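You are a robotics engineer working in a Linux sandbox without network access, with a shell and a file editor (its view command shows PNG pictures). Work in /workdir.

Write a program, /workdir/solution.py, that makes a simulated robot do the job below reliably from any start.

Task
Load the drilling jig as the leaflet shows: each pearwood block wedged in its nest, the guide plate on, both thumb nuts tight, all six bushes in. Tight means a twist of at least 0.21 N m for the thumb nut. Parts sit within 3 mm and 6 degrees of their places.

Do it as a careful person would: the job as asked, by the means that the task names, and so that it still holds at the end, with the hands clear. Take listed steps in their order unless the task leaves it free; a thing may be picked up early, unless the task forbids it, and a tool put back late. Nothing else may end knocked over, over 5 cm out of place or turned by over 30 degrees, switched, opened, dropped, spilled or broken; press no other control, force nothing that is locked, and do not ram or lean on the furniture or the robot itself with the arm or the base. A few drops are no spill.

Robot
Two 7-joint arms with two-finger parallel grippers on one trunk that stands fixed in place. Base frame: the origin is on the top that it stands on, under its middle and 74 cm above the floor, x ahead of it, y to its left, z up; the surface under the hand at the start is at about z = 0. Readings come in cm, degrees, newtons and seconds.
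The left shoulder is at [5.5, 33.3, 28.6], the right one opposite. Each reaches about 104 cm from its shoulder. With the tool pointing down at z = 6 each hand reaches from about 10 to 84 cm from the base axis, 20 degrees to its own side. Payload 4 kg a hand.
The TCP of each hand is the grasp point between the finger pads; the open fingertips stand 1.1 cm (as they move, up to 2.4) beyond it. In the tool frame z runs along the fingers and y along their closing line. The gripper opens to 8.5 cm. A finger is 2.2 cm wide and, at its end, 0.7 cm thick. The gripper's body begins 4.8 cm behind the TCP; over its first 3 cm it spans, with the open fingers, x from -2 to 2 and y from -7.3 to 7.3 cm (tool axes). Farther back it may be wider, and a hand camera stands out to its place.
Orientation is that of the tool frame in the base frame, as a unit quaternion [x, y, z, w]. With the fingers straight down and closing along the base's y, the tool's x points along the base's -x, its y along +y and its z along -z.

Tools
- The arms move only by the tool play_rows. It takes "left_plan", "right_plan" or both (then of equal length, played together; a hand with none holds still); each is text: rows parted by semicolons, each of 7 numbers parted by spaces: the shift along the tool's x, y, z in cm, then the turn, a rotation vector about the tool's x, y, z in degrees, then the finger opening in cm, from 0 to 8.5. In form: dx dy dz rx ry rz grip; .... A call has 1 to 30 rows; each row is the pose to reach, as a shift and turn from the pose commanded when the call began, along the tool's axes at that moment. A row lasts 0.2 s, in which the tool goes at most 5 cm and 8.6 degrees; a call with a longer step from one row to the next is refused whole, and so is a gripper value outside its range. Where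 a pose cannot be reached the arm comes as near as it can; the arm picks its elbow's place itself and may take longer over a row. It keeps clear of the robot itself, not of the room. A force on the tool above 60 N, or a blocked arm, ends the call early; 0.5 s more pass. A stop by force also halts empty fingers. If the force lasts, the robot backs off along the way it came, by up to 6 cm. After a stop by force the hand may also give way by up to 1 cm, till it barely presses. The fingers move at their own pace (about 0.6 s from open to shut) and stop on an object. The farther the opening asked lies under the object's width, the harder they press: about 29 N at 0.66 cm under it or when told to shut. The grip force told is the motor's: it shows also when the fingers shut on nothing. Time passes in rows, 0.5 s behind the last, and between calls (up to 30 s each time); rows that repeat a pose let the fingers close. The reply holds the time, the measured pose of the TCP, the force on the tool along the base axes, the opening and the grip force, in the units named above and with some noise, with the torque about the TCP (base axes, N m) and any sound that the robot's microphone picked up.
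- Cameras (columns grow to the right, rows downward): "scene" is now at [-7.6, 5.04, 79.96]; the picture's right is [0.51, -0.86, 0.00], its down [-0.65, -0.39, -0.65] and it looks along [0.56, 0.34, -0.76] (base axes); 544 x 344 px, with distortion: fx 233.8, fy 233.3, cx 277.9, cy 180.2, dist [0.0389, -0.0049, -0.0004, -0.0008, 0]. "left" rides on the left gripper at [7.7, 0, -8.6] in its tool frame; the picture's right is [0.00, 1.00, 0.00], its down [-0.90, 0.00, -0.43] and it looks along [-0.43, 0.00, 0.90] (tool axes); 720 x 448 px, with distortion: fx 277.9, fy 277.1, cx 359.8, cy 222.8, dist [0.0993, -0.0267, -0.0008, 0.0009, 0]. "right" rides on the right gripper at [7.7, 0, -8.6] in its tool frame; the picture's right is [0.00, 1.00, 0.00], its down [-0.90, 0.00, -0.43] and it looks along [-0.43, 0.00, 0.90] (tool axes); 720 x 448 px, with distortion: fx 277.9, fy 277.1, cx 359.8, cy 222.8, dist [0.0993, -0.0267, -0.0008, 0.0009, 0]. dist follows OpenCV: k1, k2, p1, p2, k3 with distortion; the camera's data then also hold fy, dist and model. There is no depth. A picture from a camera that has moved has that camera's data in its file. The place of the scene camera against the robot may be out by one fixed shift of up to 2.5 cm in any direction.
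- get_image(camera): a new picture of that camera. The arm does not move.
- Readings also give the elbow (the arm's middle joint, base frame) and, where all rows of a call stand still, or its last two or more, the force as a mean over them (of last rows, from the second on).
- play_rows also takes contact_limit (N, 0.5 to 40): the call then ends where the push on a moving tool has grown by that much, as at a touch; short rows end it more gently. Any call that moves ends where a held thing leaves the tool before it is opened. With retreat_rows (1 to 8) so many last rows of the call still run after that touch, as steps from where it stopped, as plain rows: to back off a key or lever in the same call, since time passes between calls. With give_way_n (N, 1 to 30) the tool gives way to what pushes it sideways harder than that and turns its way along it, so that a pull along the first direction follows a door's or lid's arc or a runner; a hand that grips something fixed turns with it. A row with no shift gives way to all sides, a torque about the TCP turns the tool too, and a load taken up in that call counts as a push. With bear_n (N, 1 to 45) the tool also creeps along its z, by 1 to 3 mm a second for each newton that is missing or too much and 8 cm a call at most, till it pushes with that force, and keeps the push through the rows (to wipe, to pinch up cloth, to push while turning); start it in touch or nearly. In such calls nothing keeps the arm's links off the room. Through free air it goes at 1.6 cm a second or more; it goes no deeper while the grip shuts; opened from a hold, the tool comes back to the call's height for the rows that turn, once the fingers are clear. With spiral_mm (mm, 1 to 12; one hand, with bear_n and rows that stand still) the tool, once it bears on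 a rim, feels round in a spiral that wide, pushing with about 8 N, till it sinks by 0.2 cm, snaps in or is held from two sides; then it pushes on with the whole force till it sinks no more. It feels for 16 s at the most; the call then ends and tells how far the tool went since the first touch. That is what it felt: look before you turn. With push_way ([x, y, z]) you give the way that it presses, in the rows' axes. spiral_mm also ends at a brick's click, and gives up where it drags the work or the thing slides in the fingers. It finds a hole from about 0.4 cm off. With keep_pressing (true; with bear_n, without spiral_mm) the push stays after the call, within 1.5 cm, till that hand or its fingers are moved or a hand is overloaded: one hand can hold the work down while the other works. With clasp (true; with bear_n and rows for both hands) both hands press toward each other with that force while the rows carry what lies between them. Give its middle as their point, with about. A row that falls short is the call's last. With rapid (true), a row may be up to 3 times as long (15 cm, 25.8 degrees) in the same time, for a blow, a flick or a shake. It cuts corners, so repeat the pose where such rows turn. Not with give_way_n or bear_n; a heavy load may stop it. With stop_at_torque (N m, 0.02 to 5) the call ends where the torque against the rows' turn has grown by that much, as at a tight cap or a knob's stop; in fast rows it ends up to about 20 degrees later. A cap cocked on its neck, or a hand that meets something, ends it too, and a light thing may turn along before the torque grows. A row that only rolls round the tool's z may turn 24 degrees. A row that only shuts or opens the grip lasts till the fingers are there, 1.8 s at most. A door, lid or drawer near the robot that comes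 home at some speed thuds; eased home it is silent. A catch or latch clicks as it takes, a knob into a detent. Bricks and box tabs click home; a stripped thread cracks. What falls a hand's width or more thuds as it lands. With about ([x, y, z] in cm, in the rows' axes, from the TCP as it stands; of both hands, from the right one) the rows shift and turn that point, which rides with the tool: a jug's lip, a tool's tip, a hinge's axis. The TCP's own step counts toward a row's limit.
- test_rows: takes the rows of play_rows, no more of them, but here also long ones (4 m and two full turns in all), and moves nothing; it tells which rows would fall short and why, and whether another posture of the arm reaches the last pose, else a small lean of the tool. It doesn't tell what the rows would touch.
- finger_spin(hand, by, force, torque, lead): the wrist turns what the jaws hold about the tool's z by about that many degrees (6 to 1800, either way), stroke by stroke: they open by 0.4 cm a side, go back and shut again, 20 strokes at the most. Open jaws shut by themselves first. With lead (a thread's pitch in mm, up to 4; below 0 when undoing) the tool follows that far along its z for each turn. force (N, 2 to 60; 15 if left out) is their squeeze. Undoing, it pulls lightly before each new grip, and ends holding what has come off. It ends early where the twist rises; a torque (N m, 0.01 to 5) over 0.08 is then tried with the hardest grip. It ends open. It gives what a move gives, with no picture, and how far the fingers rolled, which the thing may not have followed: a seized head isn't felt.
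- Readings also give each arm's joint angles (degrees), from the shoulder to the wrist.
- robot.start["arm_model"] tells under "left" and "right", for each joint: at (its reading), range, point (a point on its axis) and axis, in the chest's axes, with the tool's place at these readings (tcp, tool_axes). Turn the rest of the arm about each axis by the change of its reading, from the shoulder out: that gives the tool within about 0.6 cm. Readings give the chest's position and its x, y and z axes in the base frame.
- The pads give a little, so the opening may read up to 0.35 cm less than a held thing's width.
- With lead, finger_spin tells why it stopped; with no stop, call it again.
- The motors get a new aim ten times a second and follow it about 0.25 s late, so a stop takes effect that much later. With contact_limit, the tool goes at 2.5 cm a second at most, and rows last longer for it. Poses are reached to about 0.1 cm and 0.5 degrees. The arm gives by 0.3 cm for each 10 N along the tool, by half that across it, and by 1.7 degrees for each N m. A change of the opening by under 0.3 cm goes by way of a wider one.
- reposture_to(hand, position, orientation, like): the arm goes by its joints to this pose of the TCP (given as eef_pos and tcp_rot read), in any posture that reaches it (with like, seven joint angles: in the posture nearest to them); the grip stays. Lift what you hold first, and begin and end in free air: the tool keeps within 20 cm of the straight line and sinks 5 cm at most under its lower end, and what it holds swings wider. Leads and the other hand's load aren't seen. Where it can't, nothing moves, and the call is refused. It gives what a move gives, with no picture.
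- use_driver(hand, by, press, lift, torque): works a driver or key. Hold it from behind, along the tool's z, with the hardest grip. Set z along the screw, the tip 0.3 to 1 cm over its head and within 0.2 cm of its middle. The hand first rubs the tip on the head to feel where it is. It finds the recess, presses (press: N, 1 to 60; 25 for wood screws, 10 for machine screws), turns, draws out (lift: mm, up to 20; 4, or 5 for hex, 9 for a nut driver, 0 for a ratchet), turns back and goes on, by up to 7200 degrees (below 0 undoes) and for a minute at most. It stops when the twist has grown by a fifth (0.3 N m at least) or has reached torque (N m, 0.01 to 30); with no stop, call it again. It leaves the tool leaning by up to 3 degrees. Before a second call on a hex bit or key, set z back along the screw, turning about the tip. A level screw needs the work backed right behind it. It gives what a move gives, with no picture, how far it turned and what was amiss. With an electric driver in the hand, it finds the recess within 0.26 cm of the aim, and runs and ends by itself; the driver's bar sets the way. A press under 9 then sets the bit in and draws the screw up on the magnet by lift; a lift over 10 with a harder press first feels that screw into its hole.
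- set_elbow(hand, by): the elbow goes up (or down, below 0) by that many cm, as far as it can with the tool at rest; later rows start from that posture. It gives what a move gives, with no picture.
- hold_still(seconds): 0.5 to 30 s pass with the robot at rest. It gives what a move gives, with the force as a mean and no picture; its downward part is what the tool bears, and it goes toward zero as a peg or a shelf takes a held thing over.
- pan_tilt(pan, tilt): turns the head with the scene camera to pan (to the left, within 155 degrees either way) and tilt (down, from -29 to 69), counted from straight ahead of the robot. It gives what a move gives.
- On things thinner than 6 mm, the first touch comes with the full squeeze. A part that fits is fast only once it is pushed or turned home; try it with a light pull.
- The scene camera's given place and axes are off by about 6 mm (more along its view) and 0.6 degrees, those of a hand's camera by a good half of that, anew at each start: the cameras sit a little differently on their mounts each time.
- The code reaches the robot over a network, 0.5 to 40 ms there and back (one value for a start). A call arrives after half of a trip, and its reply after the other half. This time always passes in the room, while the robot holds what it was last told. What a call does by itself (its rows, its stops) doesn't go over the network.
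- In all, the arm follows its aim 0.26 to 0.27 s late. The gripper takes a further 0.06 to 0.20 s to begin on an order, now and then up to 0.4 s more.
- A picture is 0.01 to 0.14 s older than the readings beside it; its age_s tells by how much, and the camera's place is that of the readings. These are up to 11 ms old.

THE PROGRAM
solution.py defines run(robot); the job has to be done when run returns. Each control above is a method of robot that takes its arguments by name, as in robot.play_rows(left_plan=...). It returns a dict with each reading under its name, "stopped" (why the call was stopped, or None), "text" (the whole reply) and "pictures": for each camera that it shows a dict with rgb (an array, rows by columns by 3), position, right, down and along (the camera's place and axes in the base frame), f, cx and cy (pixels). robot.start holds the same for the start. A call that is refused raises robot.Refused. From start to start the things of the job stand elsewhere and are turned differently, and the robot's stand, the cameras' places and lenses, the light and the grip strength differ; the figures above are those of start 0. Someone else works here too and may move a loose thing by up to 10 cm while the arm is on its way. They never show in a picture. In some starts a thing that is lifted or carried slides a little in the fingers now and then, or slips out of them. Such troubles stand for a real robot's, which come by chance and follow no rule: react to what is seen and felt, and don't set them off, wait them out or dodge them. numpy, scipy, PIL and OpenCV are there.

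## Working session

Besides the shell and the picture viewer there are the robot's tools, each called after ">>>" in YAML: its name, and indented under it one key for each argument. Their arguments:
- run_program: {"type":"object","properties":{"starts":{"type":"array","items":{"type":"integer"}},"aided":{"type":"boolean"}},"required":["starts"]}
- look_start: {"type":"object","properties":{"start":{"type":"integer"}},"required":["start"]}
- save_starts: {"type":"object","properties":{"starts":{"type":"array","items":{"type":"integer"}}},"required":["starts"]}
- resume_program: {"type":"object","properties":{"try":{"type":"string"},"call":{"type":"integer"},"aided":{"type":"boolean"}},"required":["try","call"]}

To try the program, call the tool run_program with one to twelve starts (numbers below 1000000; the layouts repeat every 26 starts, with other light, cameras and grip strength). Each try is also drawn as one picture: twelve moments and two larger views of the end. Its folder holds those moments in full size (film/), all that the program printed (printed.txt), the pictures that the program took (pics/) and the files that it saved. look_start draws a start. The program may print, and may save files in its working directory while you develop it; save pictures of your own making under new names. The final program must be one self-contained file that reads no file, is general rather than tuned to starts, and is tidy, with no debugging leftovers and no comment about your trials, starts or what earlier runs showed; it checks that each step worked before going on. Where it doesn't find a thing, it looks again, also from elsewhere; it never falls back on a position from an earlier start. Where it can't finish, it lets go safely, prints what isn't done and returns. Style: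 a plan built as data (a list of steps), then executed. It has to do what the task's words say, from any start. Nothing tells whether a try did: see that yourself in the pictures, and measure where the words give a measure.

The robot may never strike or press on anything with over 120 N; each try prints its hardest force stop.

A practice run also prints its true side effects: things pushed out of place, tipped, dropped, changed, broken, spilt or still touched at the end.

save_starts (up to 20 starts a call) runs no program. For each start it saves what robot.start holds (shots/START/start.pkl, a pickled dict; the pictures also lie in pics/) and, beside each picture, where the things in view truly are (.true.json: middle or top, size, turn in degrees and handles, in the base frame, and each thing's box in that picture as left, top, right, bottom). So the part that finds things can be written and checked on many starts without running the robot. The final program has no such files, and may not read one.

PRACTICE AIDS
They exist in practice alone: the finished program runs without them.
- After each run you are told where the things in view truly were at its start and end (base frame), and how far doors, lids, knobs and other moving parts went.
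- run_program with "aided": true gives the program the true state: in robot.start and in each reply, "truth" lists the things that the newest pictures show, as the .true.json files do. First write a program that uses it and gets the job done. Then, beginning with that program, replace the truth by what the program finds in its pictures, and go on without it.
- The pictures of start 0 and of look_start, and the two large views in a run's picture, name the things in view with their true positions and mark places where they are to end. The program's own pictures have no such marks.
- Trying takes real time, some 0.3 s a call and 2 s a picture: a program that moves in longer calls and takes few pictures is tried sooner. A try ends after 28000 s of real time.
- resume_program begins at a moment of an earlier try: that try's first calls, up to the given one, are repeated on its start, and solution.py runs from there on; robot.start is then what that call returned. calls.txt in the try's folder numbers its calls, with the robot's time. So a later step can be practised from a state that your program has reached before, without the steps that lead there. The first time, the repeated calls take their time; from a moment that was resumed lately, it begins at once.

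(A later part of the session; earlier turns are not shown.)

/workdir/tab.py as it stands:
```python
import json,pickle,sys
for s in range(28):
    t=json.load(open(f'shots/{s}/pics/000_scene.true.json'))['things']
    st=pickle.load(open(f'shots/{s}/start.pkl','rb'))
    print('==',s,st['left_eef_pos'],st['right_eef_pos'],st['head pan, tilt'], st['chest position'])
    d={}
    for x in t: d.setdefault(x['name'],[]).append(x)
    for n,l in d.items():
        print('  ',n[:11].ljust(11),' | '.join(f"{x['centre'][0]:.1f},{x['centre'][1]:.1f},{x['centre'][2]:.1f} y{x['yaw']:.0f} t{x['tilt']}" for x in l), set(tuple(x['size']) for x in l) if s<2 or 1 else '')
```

View /workdir/v/a.png

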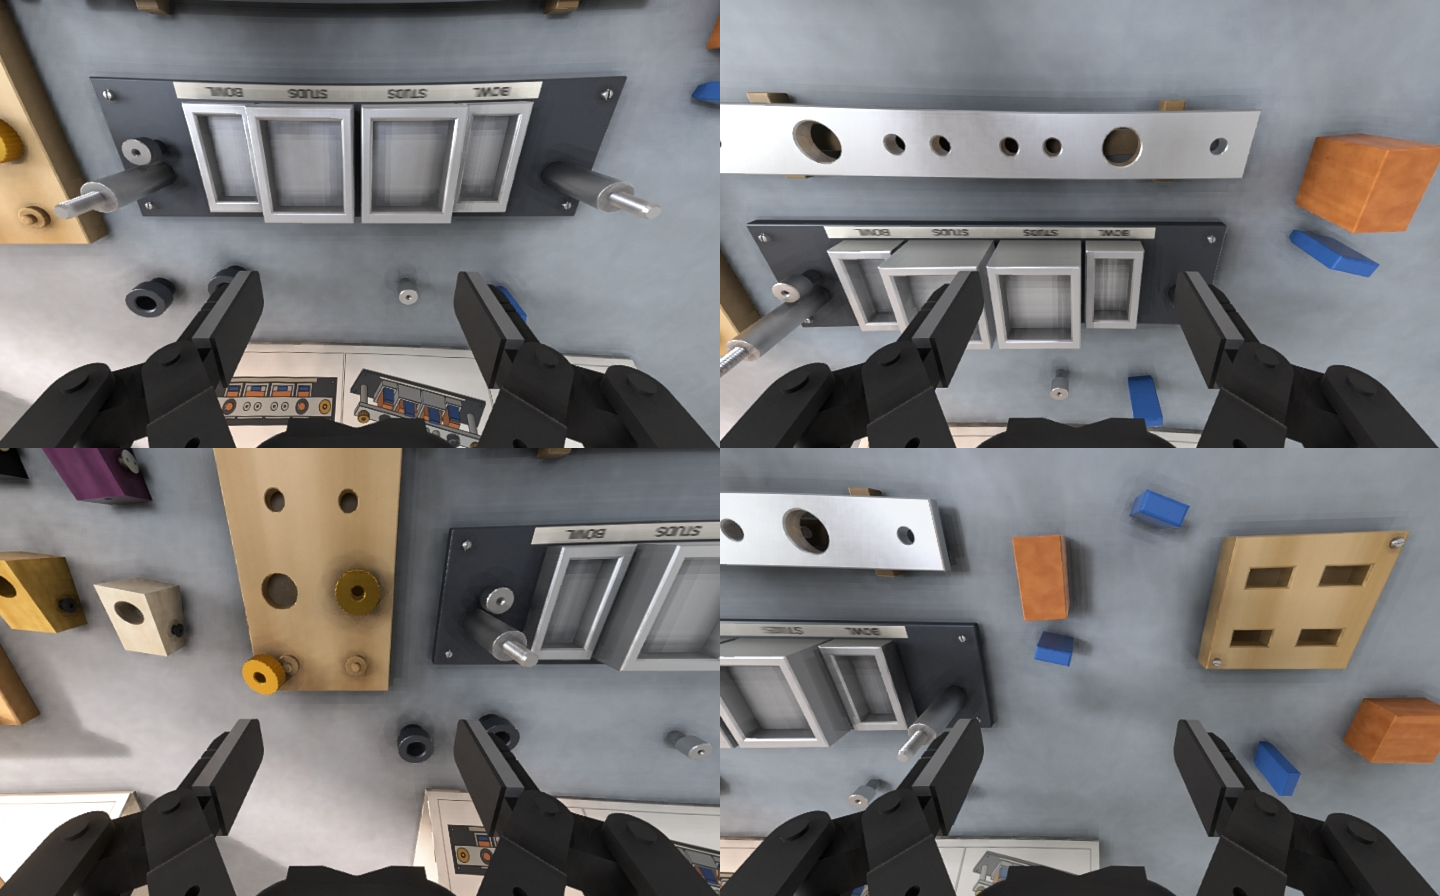

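```bash
cd /workdir; python3 - <<'E'
import pickle,cv2,numpy as np
o=pickle.load(open('runs/008_start23/out.pkl','rb'))
print([(n,op) for n,r,op in o])
ims=[r['pictures']['left']['rgb'][...,::-1] for n,r,op in o]
ims=[i[100:,120:600] for i in ims]
ims+= [np.zeros_like(ims[0])]*(-len(ims)%3)
cv2.imwrite('v/a.png',np.vstack([np.hstack(ims[i:i+3]) for i in range(0,len(ims),3)]))
E
python3 tab.py | cut -c1-190 | head -120
```

```text
[('plate', 3.78), ('plate2', 3.78), ('plate3', 4.94), ('nut', 2.81), ('nut2', 2.81), ('nut3', 3.91), ('small', 1.59), ('small2', 2.42), ('large', 2.84), ('large2', 3.81), ('small', 1.54), ('small2', 2.45)]
== 0 [7.18, 80.52, 30.55] [37.24, 5.45, 30.52] [31.0, 49.2] [0.01, -0.0, 28.57]
   pearwood bl 27.4,86.3,2.3 y-5 t90 | 42.1,68.5,1.3 y177 t0 | 38.9,98.8,1.3 y15 t0 | 20.3,76.2,2.3 y-80 t90 {(4.5, 4.5, 2.6)}
   locking wed 25.9,71.6,1.2 y90 t61 | 25.9,66.1,1.3 y-90 t60 | 36.6,75.0,2.0 y-156 t0 | 37.7,83.8,2.0 y-32 t0 {(2.4, 1.0, 4.0)}
   guide plate 22.1,56.0,1.7 y-90 t0 {(31.6, 3.8, 1.0)}
   small drill 16.3,35.4,1.1 y14 t0 | 46.9,50.2,1.1 y132 t0 | 24.9,51.2,1.1 y-13 t180 | 36.4,24.8,1.1 y59 t0 {(1.6, 1.6, 2.2)}
   large drill 41.7,49.4,1.1 y103 t0 | 46.4,54.8,1.1 y164 t0 {(3.0, 2.9, 2.2)}
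   thumb nut   26.0,34.2,2.6 y-89 t0 {(2.8, 2.8, 1.5)}
== 1 [6.24, 67.66, 34.64] [37.42, 3.91, 29.04] [43.0, 56.0] [-0.0, 0.02, 28.57]
   pearwood bl 21.6,74.1,2.3 y-9 t90 | 48.2,72.0,1.3 y9 t0 | 14.6,78.8,1.3 y152 t0 | 38.9,66.7,2.3 y-66 t90 {(4.5, 4.5, 2.6)}
   locking wed 46.2,61.7,2.0 y-36 t0 | 48.3,80.5,2.0 y-52 t0 | 25.9,63.1,1.2 y34 t90 | 26.7,76.0,2.0 y82 t0 {(2.4, 1.0, 4.0)}
   guide plate 22.1,46.0,1.7 y-90 t0 {(31.6, 3.8, 1.0)}
   small drill 41.3,33.7,1.1 y138 t0 | 27.8,40.5,1.9 y136 t0 | 24.5,28.5,0.8 y-180 t90 | 14.5,22.0,1.1 y-165 t0 {(1.6, 1.6, 2.2)}
   large drill 16.0,42.5,1.1 y-161 t0 | 9.8,43.2,1.1 y99 t0 {(3.0, 2.9, 2.2)}
   thumb nut   36.7,23.5,3.0 y-90 t0 {(2.8, 2.8, 1.5)}
== 2 [6.25, 67.65, 33.46] [37.32, 4.83, 35.15] [53.5, 54.2] [0.0, -0.0, 28.59]
   pearwood bl 9.5,68.5,2.3 y-29 t90 | 9.2,78.3,1.3 y-19 t0 | 28.8,99.0,1.3 y42 t0 | 38.2,66.9,2.3 y-69 t90 {(4.5, 4.5, 2.6)}
   locking wed 21.3,69.2,2.0 y-142 t0 | 30.9,66.6,2.0 y148 t0 | 17.5,67.8,2.0 y-108 t0 | 32.9,78.2,2.0 y-158 t0 {(2.4, 1.0, 4.0)}
   guide plate 22.1,46.0,1.7 y-90 t0 {(31.6, 3.8, 1.0)}
   small drill 13.2,57.6,1.1 y76 t0 | 21.0,27.2,1.1 y167 t0 | 11.4,44.4,1.1 y-93 t0 | 41.7,27.8,1.1 y-1 t0 {(1.6, 1.6, 2.2)}
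   large drill 40.1,58.7,1.1 y-75 t0 | 29.7,30.1,1.9 y-52 t0 {(3.0, 2.9, 2.2)}
   thumb nut   36.7,23.5,3.0 y-90 t0 {(2.8, 2.8, 1.5)}
== 3 [6.24, 67.65, 35.28] [37.58, 1.54, 30.82] [44.0, 61.1] [0.01, 0.0, 28.59]
   pearwood bl 36.2,79.2,2.3 y4 t90 | 33.2,95.4,1.3 y93 t0 | 6.3,74.2,1.3 y82 t0 | 34.5,70.9,2.3 y-38 t90 {(4.5, 4.5, 2.6)}
   locking wed 10.0,53.1,2.0 y47 t0 | 17.0,83.5,2.0 y-12 t0 | 18.6,65.1,2.0 y57 t0 | 15.1,51.5,2.0 y-64 t0 {(2.4, 1.0, 4.0)}
   guide plate 22.1,46.0,1.7 y-90 t0 {(31.6, 3.8, 1.0)}
   small drill 39.8,41.4,1.1 y-168 t0 | 25.1,27.1,1.1 y149 t0 | 41.6,19.9,1.1 y-136 t0 | 48.8,26.7,1.1 y38 t0 {(1.6, 1.6, 2.2)}
   large drill 13.5,19.9,1.1 y177 t0 | 41.3,51.0,1.1 y154 t0 {(3.0, 2.9, 2.2)}
   thumb nut   35.1,23.3,2.8 y-91 t16 {(2.8, 2.8, 1.5)}
== 4 [6.21, 67.62, 33.19] [37.46, 3.47, 29.35] [42.5, 55.0] [-0.0, -0.01, 28.58]
   pearwood bl 9.9,64.4,2.3 y-20 t90 | 39.1,87.6,1.3 y-89 t0 | 28.8,97.9,1.3 y-62 t0 | 31.2,66.8,2.3 y-34 t90 {(4.5, 4.5, 2.6)}
   locking wed 50.6,69.9,2.0 y88 t0 | 39.4,61.4,2.0 y168 t0 | 18.6,91.9,1.2 y-41 t90 | 20.5,74.5,2.0 y42 t0 {(2.4, 1.0, 4.0)}
   guide plate 22.1,46.0,1.7 y-90 t0 {(31.6, 3.8, 1.0)}
   small drill 50.1,19.6,1.1 y51 t0 | 40.2,29.6,1.1 y104 t0 | 43.3,37.4,1.1 y-48 t0 | 15.0,30.1,1.1 y-79 t0 {(1.6, 1.6, 2.2)}
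   large drill 42.4,23.6,1.1 y-118 t0 | 7.4,41.1,1.1 y-66 t0 {(3.0, 2.9, 2.2)}
   thumb nut   28.5,23.2,2.6 y-88 t0 {(2.8, 2.8, 1.5)}
== 5 [6.23, 67.62, 33.89] [37.49, 3.06, 36.5] [37.2, 58.4] [-0.01, -0.01, 28.59]
   pearwood bl 12.6,72.9,2.3 y-18 t90 | 15.0,87.5,1.3 y81 t0 | 16.1,62.8,1.3 y6 t0 | 37.6,68.4,2.3 y-78 t90 {(4.5, 4.5, 2.6)}
   locking wed 33.2,66.9,1.2 y41 t90 | 42.1,78.8,2.0 y-6 t0 | 31.7,74.9,2.0 y-163 t0 | 25.2,91.0,2.0 y-121 t0 {(2.4, 1.0, 4.0)}
   guide plate 22.1,46.0,1.7 y-90 t0 {(31.6, 3.8, 1.0)}
   small drill 7.2,15.1,1.1 y-122 t0 | 42.5,19.9,1.1 y-82 t0 | 40.2,39.1,1.1 y-103 t0 | 15.4,21.0,1.1 y0 t0 {(1.6, 1.6, 2.2)}
   large drill 12.3,47.6,1.1 y66 t0 | 44.7,27.8,1.1 y6 t0 {(3.0, 2.9, 2.2)}
   thumb nut   27.3,20.2,2.6 y-103 t0 {(2.8, 2.8, 1.5)}
== 6 [16.85, 66.26, 33.55] [37.61, 0.37, 34.7] [44.3, 53.8] [0.0, -0.02, 28.58]
   pearwood bl 20.6,73.6,2.3 y-23 t90 | 41.3,72.0,1.3 y152 t0 | 46.0,53.0,1.3 y3 t0 | 30.0,66.9,2.3 y-44 t90 {(4.5, 4.5, 2.6)}
   locking wed 47.6,43.9,2.0 y-9 t0 | 42.9,80.7,2.0 y-10 t0 | 24.5,96.0,2.0 y126 t0 | 40.8,88.8,2.0 y177 t0 {(2.4, 1.0, 4.0)}
   guide plate 22.1,45.9,1.7 y-89 t0 {(31.6, 3.8, 1.0)}
   small drill 41.0,49.4,1.1 y-74 t0 | 13.9,57.9,1.1 y-176 t0 | 35.7,27.8,1.1 y27 t0 | 27.9,27.5,1.1 y40 t0 {(1.6, 1.6, 2.2)}
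   large drill 43.0,36.6,1.1 y2 t0 | 44.1,28.7,1.1 y-41 t0 {(3.0, 2.9, 2.2)}
   thumb nut   35.3,23.2,2.8 y-94 t18 {(2.8, 2.8, 1.5)}
== 7 [20.52, 78.03, 29.47] [37.58, 2.04, 27.78] [44.3, 51.0] [-0.0, 0.0, 28.58]
   pearwood bl 23.1,73.3,2.3 y-1 t90 | 43.5,53.8,1.3 y-95 t0 | 12.9,45.5,1.3 y102 t0 | 41.7,68.8,2.3 y-94 t90 {(4.5, 4.5, 2.6)}
   locking wed 50.3,86.3,2.0 y122 t0 | 41.4,83.3,2.0 y-44 t0 | 27.1,64.0,2.0 y74 t0 | 21.5,65.6,2.0 y-109 t0 {(2.4, 1.0, 4.0)}
   guide plate 22.1,46.0,1.7 y-90 t0 {(31.6, 3.8, 1.0)}
   small drill 17.3,50.8,1.1 y-172 t0 | 42.4,44.5,1.1 y-172 t0 | 11.0,39.8,1.1 y-77 t0 | 42.4,39.2,1.1 y-48 t0 {(1.6, 1.6, 2.2)}
   large drill 17.1,22.4,1.1 y-26 t0 | 29.8,30.9,1.9 y107 t0 {(3.0, 2.9, 2.2)}
   thumb nut   29.7,20.1,2.6 y-124 t0 {(2.8, 2.8, 1.5)}
== 8 [43.85, 46.54, 27.64] [37.57, 1.94, 33.56] [56.8, 52.1] [-0.01, -0.0, 28.58]
   pearwood bl 11.4,63.7,2.3 y-21 t90 | 7.1,70.6,1.3 y50 t0 | 36.5,95.5,1.3 y-89 t0 | 24.2,68.1,2.3 y-60 t90 {(4.5, 4.5, 2.6)}
   locking wed 40.0,86.8,2.0 y1 t0 | 29.0,68.5,2.0 y77 t0 | 20.8,74.6,2.0 y-108 t0 | 44.8,57.9,2.0 y-82 t0 {(2.4, 1.0, 4.0)}
   guide plate 22.1,46.0,1.7 y-90 t0 {(31.6, 3.8, 1.0)}
   small drill 23.0,27.0,1.1 y148 t0 | 31.9,32.4,1.9 y-164 t0 | 18.3,21.5,1.1 y-30 t0 | 44.0,50.2,1.1 y106 t0 {(1.6, 1.6, 2.2)}
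   large drill 43.2,35.1,1.1 y56 t0 | 44.4,28.5,1.1 y132 t0 {(3.0, 2.9, 2.2)}
   thumb nut   31.4,23.6,2.1 y-104 t0 {(2.8, 2.8, 1.5)}
== 9 [43.87, 51.92, 32.52] [37.52, 2.77, 33.85] [55.7, 60.3] [0.01, 0.01, 28.6]
   pearwood bl 11.4,70.8,2.3 y-24 t90 | 8.7,92.1,1.3 y-47 t0 | 43.9,50.3,1.3 y166 t0 | 43.1,66.9,2.3 y-27 t90 {(4.5, 4.5, 2.6)}
   locking wed 40.3,74.8,2.0 y106 t0 | 14.9,86.2,2.0 y57 t0 | 43.9,81.4,2.0 y60 t0 | 30.0,61.6,2.8 y-104 t0 {(2.4, 1.0, 4.0)}
   guide plate 22.1,46.0,1.7 y-90 t0 {(31.6, 3.8, 1.0)}
   small drill 6.8,17.3,1.1 y99 t0 | 50.5,21.4,1.1 y-14 t0 | 41.3,41.5,1.1 y-13 t0 {(1.6, 1.6, 2.2)}
   large drill 45.8,31.1,1.1 y-162 t0 | 11.5,25.4,1.1 y97 t0 {(3.0, 2.9, 2.2)}
   thumb nut   28.3,23.3,2.6 y-69 t0 | 36.8,18.4,3.0 y-83 t0 {(2.8, 2.8, 1.5)}
== 10 [16.81, 66.25, 31.32] [37.62, 0.65, 36.13] [33.6, 44.9] [-0.0, 0.01, 28.59]
   pearwood bl 9.0,63.4,2.3 y6 t90 | 7.7,85.1,1.3 y135 t0 | 46.5,81.1,1.3 y-146 t0 | 40.0,71.4,2.3 y-80 t90 {(4.5, 4.5, 2.6)}
   locking wed 42.1,92.0,2.0 y-48 t0 | 22.3,65.1,2.0 y74 t0 | 16.6,68.0,2.0 y25 t0 | 26.0,92.1,2.0 y9 t0 {(2.4, 1.0, 4.0)}
   guide plate 22.1,46.0,1.7 y-90 t0 {(31.6, 3.8, 1.0)}
   small drill 26.7,46.1,1.1 y109 t0 | 17.0,32.0,1.1 y-17 t0 | 40.3,29.1,1.1 y-6 t0 | 42.9,19.5,1.1 y-133 t0 {(1.6, 1.6, 2.2)}
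   large drill 30.1,32.4,1.9 y-176 t0 | 45.5,29.4,1.1 y-172 t0 {(3.0, 2.9, 2.2)}
   thumb nut   36.7,23.5,3.0 y-90 t0 {(2.8, 2.8, 1.5)}
== 11 [40.89, 59.78, 31.33] [37.62, 0.28, 27.12] [59.6, 50.6] [-0.01, 0.02, 28.59]
   pearwood bl 22.0,78.3,2.3 y12 t90 | 36.5,84.2,1.3 y-65 t0 | 43.1,61.2,1.3 y153 t0 | 43.1,76.5,2.3 y-27 t90 {(4.5, 4.5, 2.6)}
   locking wed 9.1,90.6,2.0 y159 t0 | 25.9,57.6,1.3 y90 t60 | 18.6,91.1,2.0 y42 t0 | 43.2,93.5,2.0 y-59 t0 {(2.4, 1.0, 4.0)}
   guide plate 22.1,56.0,1.7 y-90 t0 {(31.6, 3.8, 1.0)}
   small drill 26.5,41.2,1.1 y-93 t0 | 44.6,43.5,1.1 y67 t0 | 42.8,67.3,1.1 y36 t0 | 38.3,53.8,1.1 y-78 t0 {(1.6, 1.6, 2.2)}
   large drill 36.8,41.3,1.9 y-170 t0 | 13.1,22.3,1.1 y14 t0 {(3.0, 2.9, 2.2)}
   thumb nut   36.8,33.5,3.0 y-107 t0 {(2.8, 2.8, 1.5)}
== 12 [6.25, 67.67, 35.91] [37.29, 5.14, 35.11] [41.5, 48.4] [0.0, -0.01, 28.59]
   pearwood bl 18.2,75.1,2.3 y-43 t90 | 11.2,83.2,1.3 y-76 t0 | 10.7,65.0,1.3 y-33 t0 | 40.5,66.0,2.3 y-21 t90 {(4.5, 4.5, 2.6)}
   locking wed 45.5,59.6,2.0 y-41 t0 | 32.3,83.6,2.0 y150 t0 | 23.5,68.1,2.0 y-14 t0 {(2.4, 1.0, 4.0)}
   guide plate 22.1,46.0,1.7 y-90 t0 {(31.6, 3.8, 1.0)}
   small drill 46.0,48.4,1.1 y154 t0 | 46.7,28.9,1.1 y-73 t0 | 16.5,31.0,1.1 y-82 t0 | 50.8,19.3,1.1 y173 t0 {(1.6, 1.6, 2.2)}
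   large drill 34.6,28.2,1.3 y-4 t69 | 15.6,44.0,1.1 y-27 t0 {(3.0, 2.9, 2.2)}
   thumb nut   34.9,23.6,2.6 y-87 t0 | 36.7,18.5,3.0 y-90 t0 {(2.8, 2.8, 1.5)}
== 13 [37.35, 46.31, 32.55] [37.16, 5.78, 31.17] [48.2, 63.9] [0.01, 0.0, 28.6]
   pearwood bl 15.4,73.7,2.3 y20 t90 | 40.1,72.3,1.3 y-8 t0 | 45.1,86.1,1.3 y73 t0 | 41.1,66.3,2.3 y-67 t90 {(4.5, 4.5, 2.6)}
   locking wed 9.5,81.0,2.0 y-155 t0 | 37.1,92.5,2.0 y12 t0 | 43.0,59.1,2.0 y145 t0 {(2.4, 1.0, 4.0)}
   guide plate 22.1,46.0,1.7 y-90 t0 {(31.6, 3.8, 1.0)}
   small drill 26.7,28.3,0.8 y180 t90 | 40.2,30.2,1.1 y-164 t0 | 46.7,18.6,1.1 y-8 t0 | 41.1,19.3,1.1 y-58 t0 {(1.6, 1.6, 2.2)}
   large drill 4.9,18.6,1.1 y-16 t0 | 15.9,33.6,1.1 y146 t0 {(3.0, 2.9, 2.2)}
   thumb nut   36.7,23.5,3.0 y-90 t0 | 31.7,18.3,2.2 y-81 t24 {(2.8, 2.8, 1.5)}
== 14 [20.63, 78.11, 27.76] [37.37, 4.48, 32.75] [40.2, 47.4] [0.0, 0.03, 28.59]
   pearwood bl 23.1,74.0,2.3 y-27 t90 | 42.0,73.3,1.3 y31 t0 | 35.4,92.4,1.3 y93 t0 | 38.9,67.0,2.3 y-73 t90 {(4.5, 4.5, 2.6)}
   locking wed 28.5,67.0,1.2 y100 t90 | 11.3,71.1,2.0 y118 t0 | 25.2,67.5,2.0 y-23 t0 | 33.4,58.1,2.8 y177 t0 {(2.4, 1.0, 4.0)}
   guide plate 22.1,46.0,1.7 y-90 t0 {(31.6, 3.8, 1.0)}
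   small drill 42.1,48.5,1.1 y-131 t0 | 41.5,19.5,1.1 y-132 t0 | 39.5,13.1,0.8 y-5 t90 | 42.4,34.0,1.1 y139 t0 {(1.6, 1.6, 2.2)}
   large drill 44.9,39.3,1.1 y109 t0 | 10.2,41.3,1.1 y-129 t0 {(3.0, 2.9, 2.2)}
   thumb nut   24.3,21.6,2.6 y-121 t0 {(2.8, 2.8, 1.5)}
== 15 [40.71, 47.69, 28.42] [37.61, 0.95, 37.68] [63.9, 53.3] [-0.01, 0.01, 28.6]
   pearwood bl 35.6,84.1,2.3 y29 t90 | 41.8,58.8,1.3 y101 t0 | 14.0,98.6,1.3 y78 t0 | 22.3,74.0,2.3 y-39 t90 {(4.5, 4.5, 2.6)}
   locking wed 5.6,63.7,2.0 y101 t0 | 11.2,83.4,2.0 y-116 t0 | 32.3,63.2,2.8 y-31 t0 | 30.1,67.1,2.8 y121 t0 {(2.4, 1.0, 4.0)}
   guide plate 22.1,51.0,1.7 y-90 t0 {(31.6, 3.8, 1.0)}
   small drill 14.4,17.8,1.1 y-123 t0 | 26.4,47.0,1.1 y45 t0 | 24.9,18.5,0.8 y-1 t90 | 40.2,45.3,1.1 y70 t0 {(1.6, 1.6, 2.2)}
   large drill 31.1,38.5,1.9 y153 t0 | 42.9,39.6,1.1 y-76 t0 {(3.0, 2.9, 2.2)}
   thumb nut   36.7,28.5,3.0 y-90 t0 {(2.8, 2.8, 1.5)}
== 16 [6.49, 80.12, 30.2] [37.58, 1.71, 27.74] [55.7, 54.5] [0.0, -0.0, 28.56]
   pearwood bl 10.5,82.8,2.3 y26 t90 | 41.5,67.1,1.3 y-32 t0 | 9.7,50.1,1.3 y47 t0 | 33.0,81.5,2.3 y-27 t90 {(4.5, 4.5, 2.6)}
   locking wed 20.6,78.6,2.0 y123 t0 | 12.4,70.2,2.0 y47 t0 | 18.6,83.1,2.0 y-68 t0 {(2.4, 1.0, 4.0)}
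   guide plate 22.1,56.0,1.7 y-90 t0 {(31.6, 3.8, 1.0)}
   small drill 51.4,22.0,1.1 y24 t0 | 15.6,26.3,1.1 y99 t0 | 27.9,43.8,1.9 y131 t0 | 41.1,53.1,1.1 y47 t0 {(1.6, 1.6, 2.2)}
   large drill 46.2,35.7,1.1 y-43 t0 | 12.9,40.1,1.1 y63 t0 {(3.0, 2.9, 2.2)}
   thumb nut   28.7,30.2,2.6 y-94 t0 | 36.7,27.0,2.8 y-91 t17 {(2.8, 2.8, 1.5)}
== 17 [16.83, 66.26, 31.09] [37.44, 3.6, 31.02] [31.1, 55.3] [-0.03, -0.0, 28.57]
```

View /workdir/v/a.png

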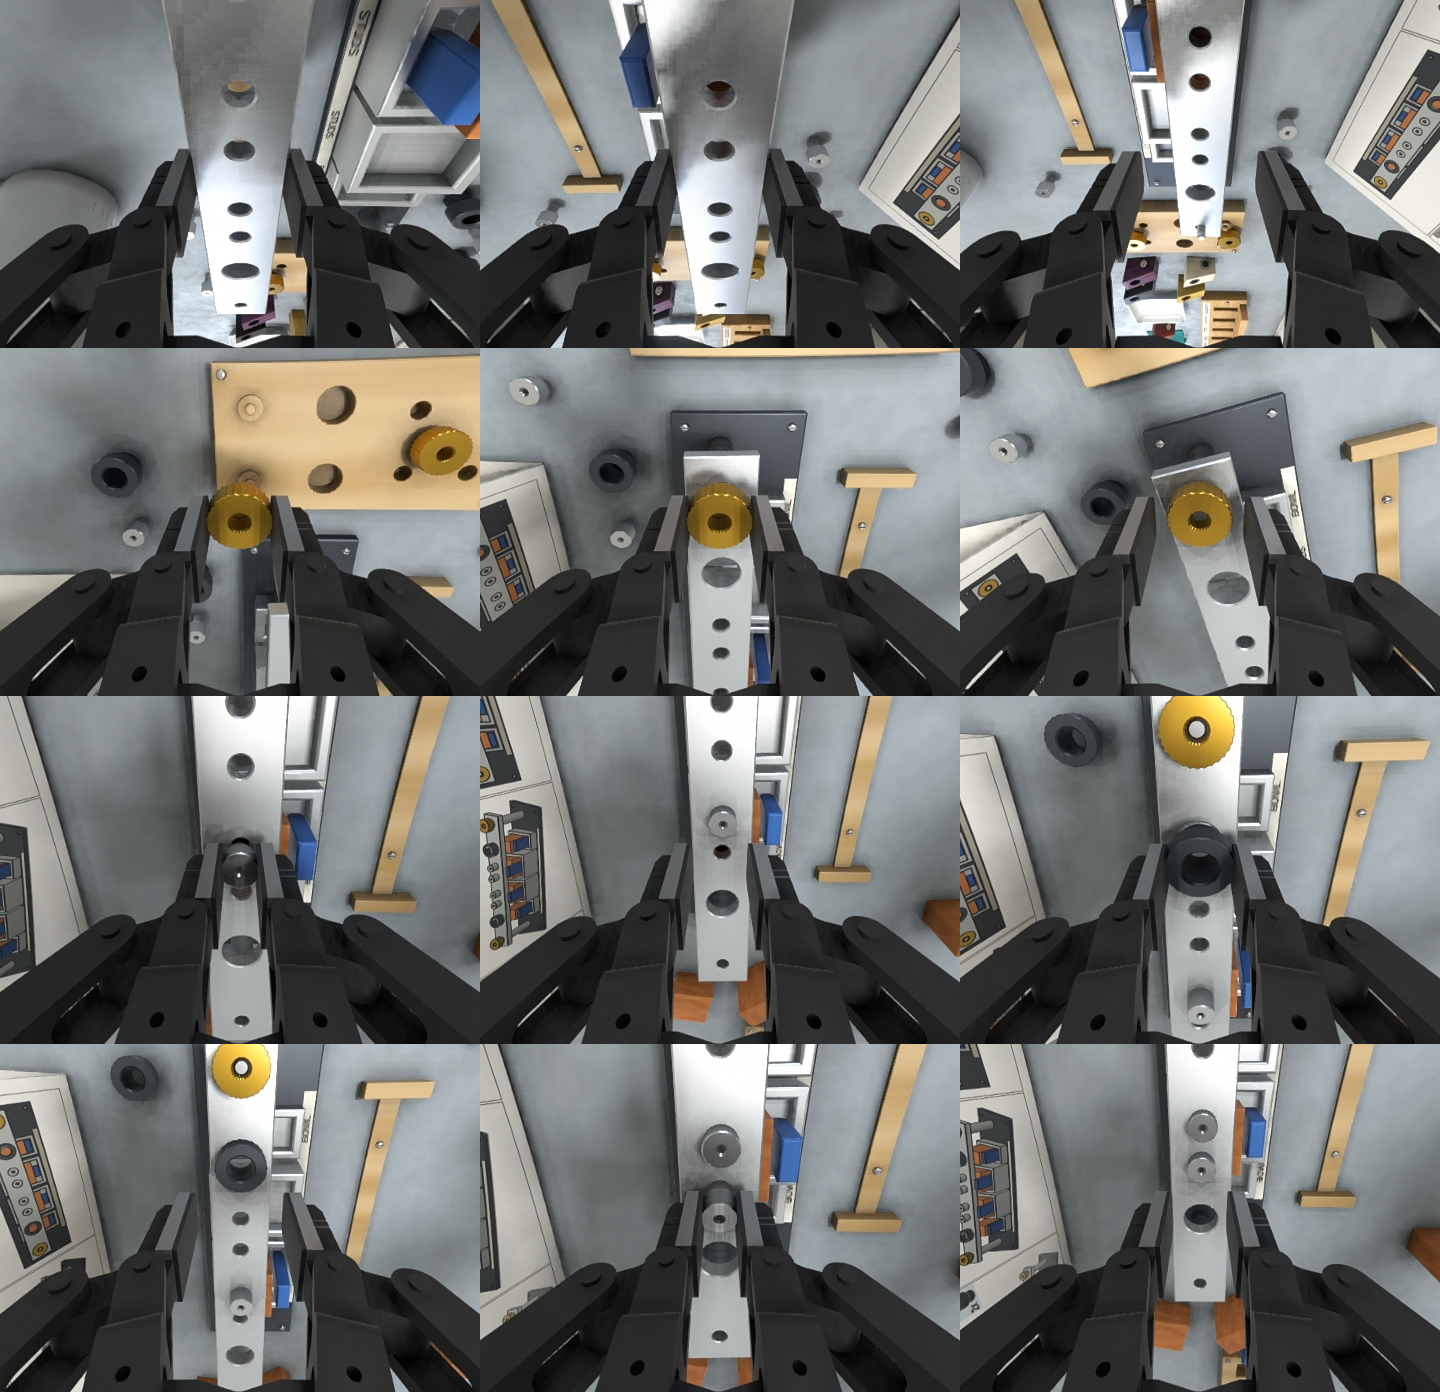

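```bash
cd /workdir; python3 tab.py | cut -c1-150 | sed -n '120,183p' | sed 's/ {.*//' | grep -v guide; python3 - <<'E'
import pickle
s=pickle.load(open('shots/0/start.pkl','rb'))
print(s.keys()); 
for j in s['arm_model']['left']['joints'] if 'joints' in s['arm_model']['left'] else [s['arm_model']['left']]: print(j)
print({k:v for k,v in s['arm_model']['left'].items() if k!='joints'})
E
```

```text
== 17 [16.83, 66.26, 31.09] [37.44, 3.6, 31.02] [31.1, 55.3] [-0.03, -0.0, 28.57]
   pearwood bl 22.3,67.9,2.3 y25 t90 | 14.3,41.8,1.3 y149 t0 | 39.4,73.4,1.3 y83 t0 | 33.2,67.6,2.3 y-66 t90
   locking wed 26.1,48.5,2.0 y-88 t0 | 12.1,71.2,2.0 y-3 t0 | 41.2,66.4,2.0 y-96 t0 | 16.4,65.5,2.0 y-31 t0
   small drill 16.1,32.7,1.1 y-147 t0 | 28.1,28.6,1.1 y167 t0 | 43.6,40.5,1.1 y82 t0 | 44.8,26.6,1.1 y172 t0
   large drill 16.3,23.3,1.1 y50 t0 | 37.1,34.4,1.9 y125 t0
   thumb nut   36.7,23.5,3.0 y-90 t0
== 18 [16.79, 66.26, 34.57] [37.42, 3.94, 30.68] [60.6, 62.3] [-0.01, -0.0, 28.57]
   pearwood bl 16.2,68.3,2.3 y-12 t90 | 45.3,60.2,1.3 y-7 t0 | 14.7,47.2,1.3 y9 t0 | 32.7,70.9,2.3 y-23 t90
   locking wed 19.6,96.6,2.0 y42 t0 | 41.8,67.5,2.0 y31 t0 | 35.2,78.3,2.0 y147 t0 | 11.8,75.5,2.0 y-173 t0
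   small drill 17.5,26.8,0.8 y72 t90 | 47.1,28.0,1.1 y-15 t0 | 40.9,48.2,1.1 y-124 t0 | 41.2,28.1,1.1 y55 t0
   large drill 45.2,43.5,1.1 y-133 t0 | 43.1,18.8,1.1 y11 t0
   thumb nut   36.7,23.5,3.0 y-90 t0
== 19 [17.08, 66.22, 30.51] [37.36, 4.4, 30.09] [48.1, 60.6] [0.01, 0.01, 28.59]
   pearwood bl 13.0,62.1,2.3 y10 t90 | 47.7,76.1,1.3 y-9 t0 | 15.8,69.6,1.3 y56 t0 | 43.0,58.6,2.3 y-34 t90
   locking wed 36.2,72.6,2.0 y97 t0 | 36.5,89.3,2.0 y-78 t0 | 31.3,66.2,0.5 y155 t90 | 41.4,73.9,2.0 y134 t0
   small drill 32.0,33.7,1.9 y108 t0 | 10.5,47.2,1.1 y-86 t0 | 49.4,15.0,1.1 y112 t0 | 22.0,13.9,0.8 y179 t90
   large drill 44.0,30.2,1.1 y-70 t0 | 16.7,21.3,1.1 y158 t0
   thumb nut   31.5,18.8,2.3 y-97 t42
== 20 [40.2, 54.94, 36.35] [37.49, 3.25, 25.06] [45.1, 45.6] [-0.01, -0.01, 28.57]
   pearwood bl 16.9,79.2,2.3 y-34 t90 | 43.9,63.9,1.3 y19 t0 | 24.3,75.0,2.3 y-35 t90
   locking wed 41.1,85.9,2.0 y-84 t0 | 46.2,71.5,2.0 y-60 t0 | 17.1,86.9,2.0 y66 t0 | 39.1,70.9,2.0 y116 t0
   small drill 40.7,56.4,1.1 y-141 t0 | 25.3,20.2,1.1 y-123 t0 | 40.7,45.2,1.1 y-71 t0 | 31.1,36.5,1.9 y160 t0
   large drill 48.6,27.9,1.1 y80 t0 | 42.7,30.3,1.1 y-142 t0
   thumb nut   27.3,27.9,2.6 y-95 t0 | 36.5,27.1,2.8 y-84 t17
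== 21 [6.28, 67.7, 35.16] [37.05, 6.41, 27.18] [56.3, 56.8] [-0.0, -0.01, 28.58]
   pearwood bl 11.7,71.0,2.3 y15 t90 | 45.4,53.2,1.3 y104 t0 | 13.3,56.1,1.3 y112 t0 | 33.1,69.2,2.3 y-74 t90
   locking wed 16.8,83.9,1.2 y-84 t90 | 19.3,67.9,2.0 y87 t0 | 39.7,65.7,2.0 y-59 t0 | 41.4,71.7,2.0 y174 t0
   small drill 32.9,33.8,1.9 y148 t0 | 45.2,21.9,1.1 y-51 t0 | 41.9,28.8,1.1 y67 t0 | 14.8,46.8,1.1 y160 t0
   large drill 15.9,29.9,1.1 y113 t0 | 4.6,19.3,1.1 y176 t0
   thumb nut   28.7,22.7,2.6 y-90 t0
== 22 [6.24, 67.63, 35.61] [37.5, 3.09, 34.41] [50.2, 53.4] [0.0, 0.0, 28.58]
   pearwood bl 23.2,72.8,2.3 y20 t90 | 39.6,66.7,1.3 y-87 t0 | 4.9,48.2,1.3 y-93 t0 | 31.8,69.8,2.3 y-49 t90
   locking wed 35.6,81.0,2.0 y62 t0 | 13.0,78.6,2.0 y-177 t0 | 7.1,68.9,2.0 y47 t0 | 15.0,85.2,2.0 y-28 t0
   small drill 6.5,23.1,1.1 y143 t0 | 15.9,36.5,1.1 y56 t0 | 14.1,28.7,1.1 y162 t0 | 25.3,14.7,1.1 y33 t0
   large drill 16.4,49.0,1.1 y-11 t0 | 42.2,39.5,1.1 y121 t0
   thumb nut   36.7,23.5,3.0 y-90 t0
== 23 [48.32, 50.0, 28.82] [45.16, 8.57, 31.46] [46.2, 58.6] [0.0, -0.0, 28.58]
   pearwood bl 10.7,62.2,2.3 y5 t90 | 41.8,48.7,1.3 y32 t0 | 37.6,74.7,1.3 y-13 t0 | 29.5,72.3,2.3 y-28 t90
   locking wed 42.6,62.7,2.0 y-141 t0 | 43.1,77.9,2.0 y138 t0 | 30.9,93.9,2.0 y-130 t0 | 27.8,76.9,2.0 y166 t0
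   small drill 17.9,16.9,1.1 y-175 t0 | 41.4,39.1,1.1 y84 t0 | 45.3,28.1,1.1 y-64 t0 | 17.0,30.5,1.1 y47 t0
   large drill 45.7,23.2,1.1 y-166 t0 | 41.2,33.5,1.1 y163 t0
   thumb nut   25.4,21.1,2.6 y-111 t0
== 24 [16.76, 66.23, 31.51] [37.54, 2.56, 29.06] [37.8, 55.8] [0.0, 0.0, 28.58]
   pearwood bl 35.5,74.2,2.3 y-27 t90 | 5.5,62.1,1.3 y-72 t0 | 17.7,89.0,1.3 y-152 t0 | 16.5,67.0,2.3 y-49 t90
   locking wed 43.8,80.1,2.0 y-121 t0 | 5.7,80.9,2.0 y100 t0 | 34.6,69.3,2.0 y162 t0 | 6.6,47.8,2.0 y146 t0
   small drill 38.5,35.6,0.8 y92 t90 | 41.5,35.4,1.1 y-158 t0 | 41.8,23.1,1.1 y-58 t0 | 54.7,14.5,1.1 y96 t0
   large drill 14.4,20.3,1.1 y-28 t0 | 51.5,20.0,1.1 y-17 t0
   thumb nut   23.6,23.0,2.6 y-102 t0
== 25 [6.22, 67.63, 34.02] [37.55, 2.52, 25.04] [51.6, 55.4] [0.02, -0.0, 28.57]
   pearwood bl 13.1,72.4,2.3 y-34 t90 | 14.2,42.1,1.3 y99 t0 | 9.1,81.6,1.3 y-2 t0 | 23.7,67.4,2.3 y-22 t90
   locking wed 12.2,61.3,2.0 y-29 t0 | 16.0,54.2,2.0 y102 t0 | 42.3,87.4,2.0 y-46 t0 | 28.8,61.6,2.8 y-44 t0
   small drill 44.6,11.8,1.1 y81 t0 | 10.4,25.8,1.1 y-136 t0 | 18.5,9.0,1.1 y-155 t0 | 35.6,32.4,1.9 y-2 t0
   large drill 41.4,18.8,1.1 y90 t0 | 9.5,19.4,1.1 y-48 t0
   thumb nut   36.7,23.5,3.0 y-90 t0
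== 26 [16.84, 66.25, 32.51] [37.28, 5.02, 32.3] [51.6, 56.3] [-0.01, 0.0, 28.58]
dict_keys(['stopped', 'text', 'clock', 'left_eef_pos', 'left_tcp_rot', 'left_contact_force', 'left_wrist_torque', 'left_opening', 'left_gripper_force', 'left_joint angles', 'left_elbow', 'right_eef_pos', 'right_tcp_rot', 'right_contact_force', 'right_wrist_torque', 'right_opening', 'right_gripper_force', 'right_joint angles', 'right_elbow', 'chest position', 'chest axes', 'head pan, tilt', 'pictures', 'arm_model'])
{'at': [-61.13, 26.84, 44.83, 78.39, -18.73, 82.29, -74.7], 'range': [[-175.0, 175.0], [-126.0, 126.0], [-175.0, 175.0], [2.0, 145.0], [-175.0, 175.0], [-117.0, 117.0], [-175.0, 175.0]], 'point': [[6.0, 33.0, -12.83], [5.53, 33.26, 0.0], [9.56, 41.89, 18.77], [14.74, 50.34, 37.34], [9.87, 70.39, 34.35], [7.12, 80.52, 32.93], [7.14, 80.53, 16.18]], 'axis': [[0.0, 0.0, -1.0], [-0.8757, 0.4829, 0.0], [0.218, 0.3954, 0.8922], [-0.9248, -0.2083, 0.3183], [-0.2615, 0.9558, -0.1341], [-0.9646, -0.2639, 0.0001], [-0.0001, 0.0, -1.0]], 'slides': [False, False, False, False, False, False, False], 'tcp': [7.14, 80.53, 1.98], 'tool_axes': [[-1.0, 0.0, 0.0001], [0.0, 1.0, 0.0], [-0.0001, 0.0, -1.0]]}
{'at': [-61.13, 26.84, 44.83, 78.39, -18.73, 82.29, -74.7], 'range': [[-175.0, 175.0], [-126.0, 126.0], [-175.0, 175.0], [2.0, 145.0], [-175.0, 175.0], [-117.0, 117.0], [-175.0, 175.0]], 'point': [[6.0, 33.0, -12.83], [5.53, 33.26, 0.0], [9.56, 41.89, 18.77], [14.74, 50.34, 37.34], [9.87, 70.39, 34.35], [7.12, 80.52, 32.93], [7.14, 80.53, 16.18]], 'axis': [[0.0, 0.0, -1.0], [-0.8757, 0.4829, 0.0], [0.218, 0.3954, 0.8922], [-0.9248, -0.2083, 0.3183], [-0.2615, 0.9558, -0.1341], [-0.9646, -0.2639, 0.0001], [-0.0001, 0.0, -1.0]], 'slides': [False, False, False, False, False, False, False], 'tcp': [7.14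, 80.53, 1.98], 'tool_axes': [[-1.0, 0.0, 0.0001], [0.0, 1.0, 0.0], [-0.0001, 0.0, -1.0]]}
```

```bash
cd /workdir; python3 - <<'E'
import cv2,numpy as np
ims=[cv2.imread(f'shots/{s}/pics/000_scene.png') for s in (1,8,11,15,18,24)]
cv2.imwrite('v/a.png',np.vstack([np.hstack(ims[:3]),np.hstack(ims[3:])]))
E
```

```text
(no output)
```

View /workdir/v/a.png

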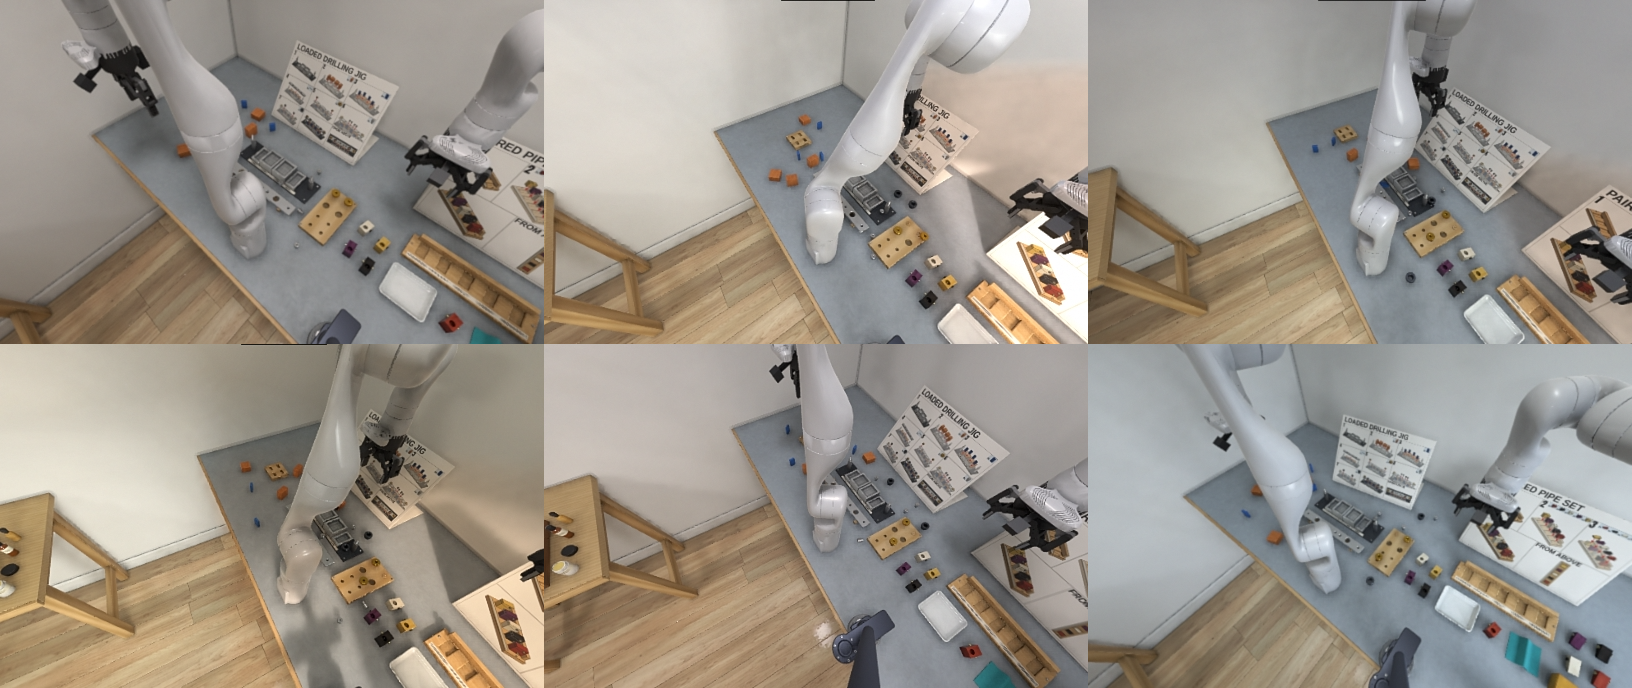

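```bash
cd /workdir; df -h . | tail -1; cat runs/008_start23/pics/126_left.json; echo; head -c 1500 runs/008_start23/calls.txt; python3 - <<'E'
import pickle
o=pickle.load(open('runs/008_start23/out.pkl','rb'))
r=o[0][1]; print(r.keys()); print({k:v for k,v in r['pictures']['left'].items() if k!='rgb'}); print(r['text'][:600])
E
```

```text
/dev/vda        252G  1.6G   80G   2% /
{"position": [37.79, 49.16, 21.51], "right": [0.0002, -1.0, 0.0078], "down": [-0.902, 0.0033, 0.4315], "along": [-0.4315, -0.0071, -0.902], "f": 277.9, "cx": 359.8, "cy": 222.8, "fy": 277.1, "dist": [0.0993, -0.0267, -0.0008, 0.0009, 0], "model": "radial", "age_s": 0.025}
1 3.2 s play_rows
2 4.1 s play_rows
3 5.0 s play_rows
4 8.8 s play_rows
5 9.5 s play_rows
6 10.4 s play_rows
7 11.2 s play_rows
8 11.9 s play_rows
9 12.7 s play_rows
10 13.4 s play_rows
11 14.3 s play_rows
12 17.1 s play_rows
13 17.8 s play_rows
14 18.5 s play_rows
15 19.3 s play_rows
16 20.0 s play_rows
17 20.7 s play_rows
18 21.5 s play_rows
19 22.8 s play_rows
20 23.5 s play_rows
21 24.3 s play_rows
22 25.0 s play_rows
23 25.8 s play_rows
24 26.5 s play_rows
25 27.2 s play_rows
26 28.9 s play_rows
27 30.0 s play_rows
28 31.2 s play_rows
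29 33.3 s play_rows
30 34.0 s play_rows
31 34.8 s play_rows
32 35.5 s play_rows
33 36.2 s play_rows
34 37.0 s play_rows
35 37.7 s play_rows
36 38.9 s play_rows
37 39.6 s play_rows
38 41.7 s play_rows
39 42.9 s play_rows
40 43.8 s play_rows
41 44.7 s play_rows
42 46.9 s play_rows
43 47.6 s play_rows
44 48.3 s play_rows
45 49.1 s play_rows
46 49.8 s play_rows
47 50.5 s play_rows
48 51.3 s play_rows
49 52.6 s play_rows
50 53.5 s play_rows
51 54.2 s play_rows
52 54.9 s play_rows
53 55.6 s play_rows
54 56.4 s play_rows
55 57.1 s play_rows
56 58.3 s play_rows
57 59.6 s play_rows
58 60.5 s play_rows
59 65.1 s play_rows
60 65.8 s play_rows
61 66.5 s play_rows
62 67.3 s play_rows
63 68.0 s play_rows
64 68.8 s play_rows
65 69.5 s play_rows
66 70.2 s play_rows
67 71.0 s play_rows
68 71.7 s play_rows
69 72.4 s play_rows
70 73.2 s play_rows
71 73.9 s play_rows
72 74.6 s play_rows
73 76.8 s play_rows
74 77.5 s play_rows
75 78.3 s play_rows
76 79.0 s playdict_keys(['stopped', 'text', 'taken', 'truth', 'pictures'])
{'position': array([21.91, 56.1 , 15.92]), 'right': array([ 1.    , -0.0013,  0.0023]), 'down': array([-0.0025, -0.7613,  0.6483]), 'along': array([ 0.0009, -0.6483, -0.7613]), 'f': 277.9, 'cx': 359.8, 'cy': 222.8, 'fy': 277.1, 'dist': array([ 0.0993, -0.0267, -0.0008,  0.0009,  0.    ]), 'model': 'radial', 'age_s': 0.022}
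taken
```

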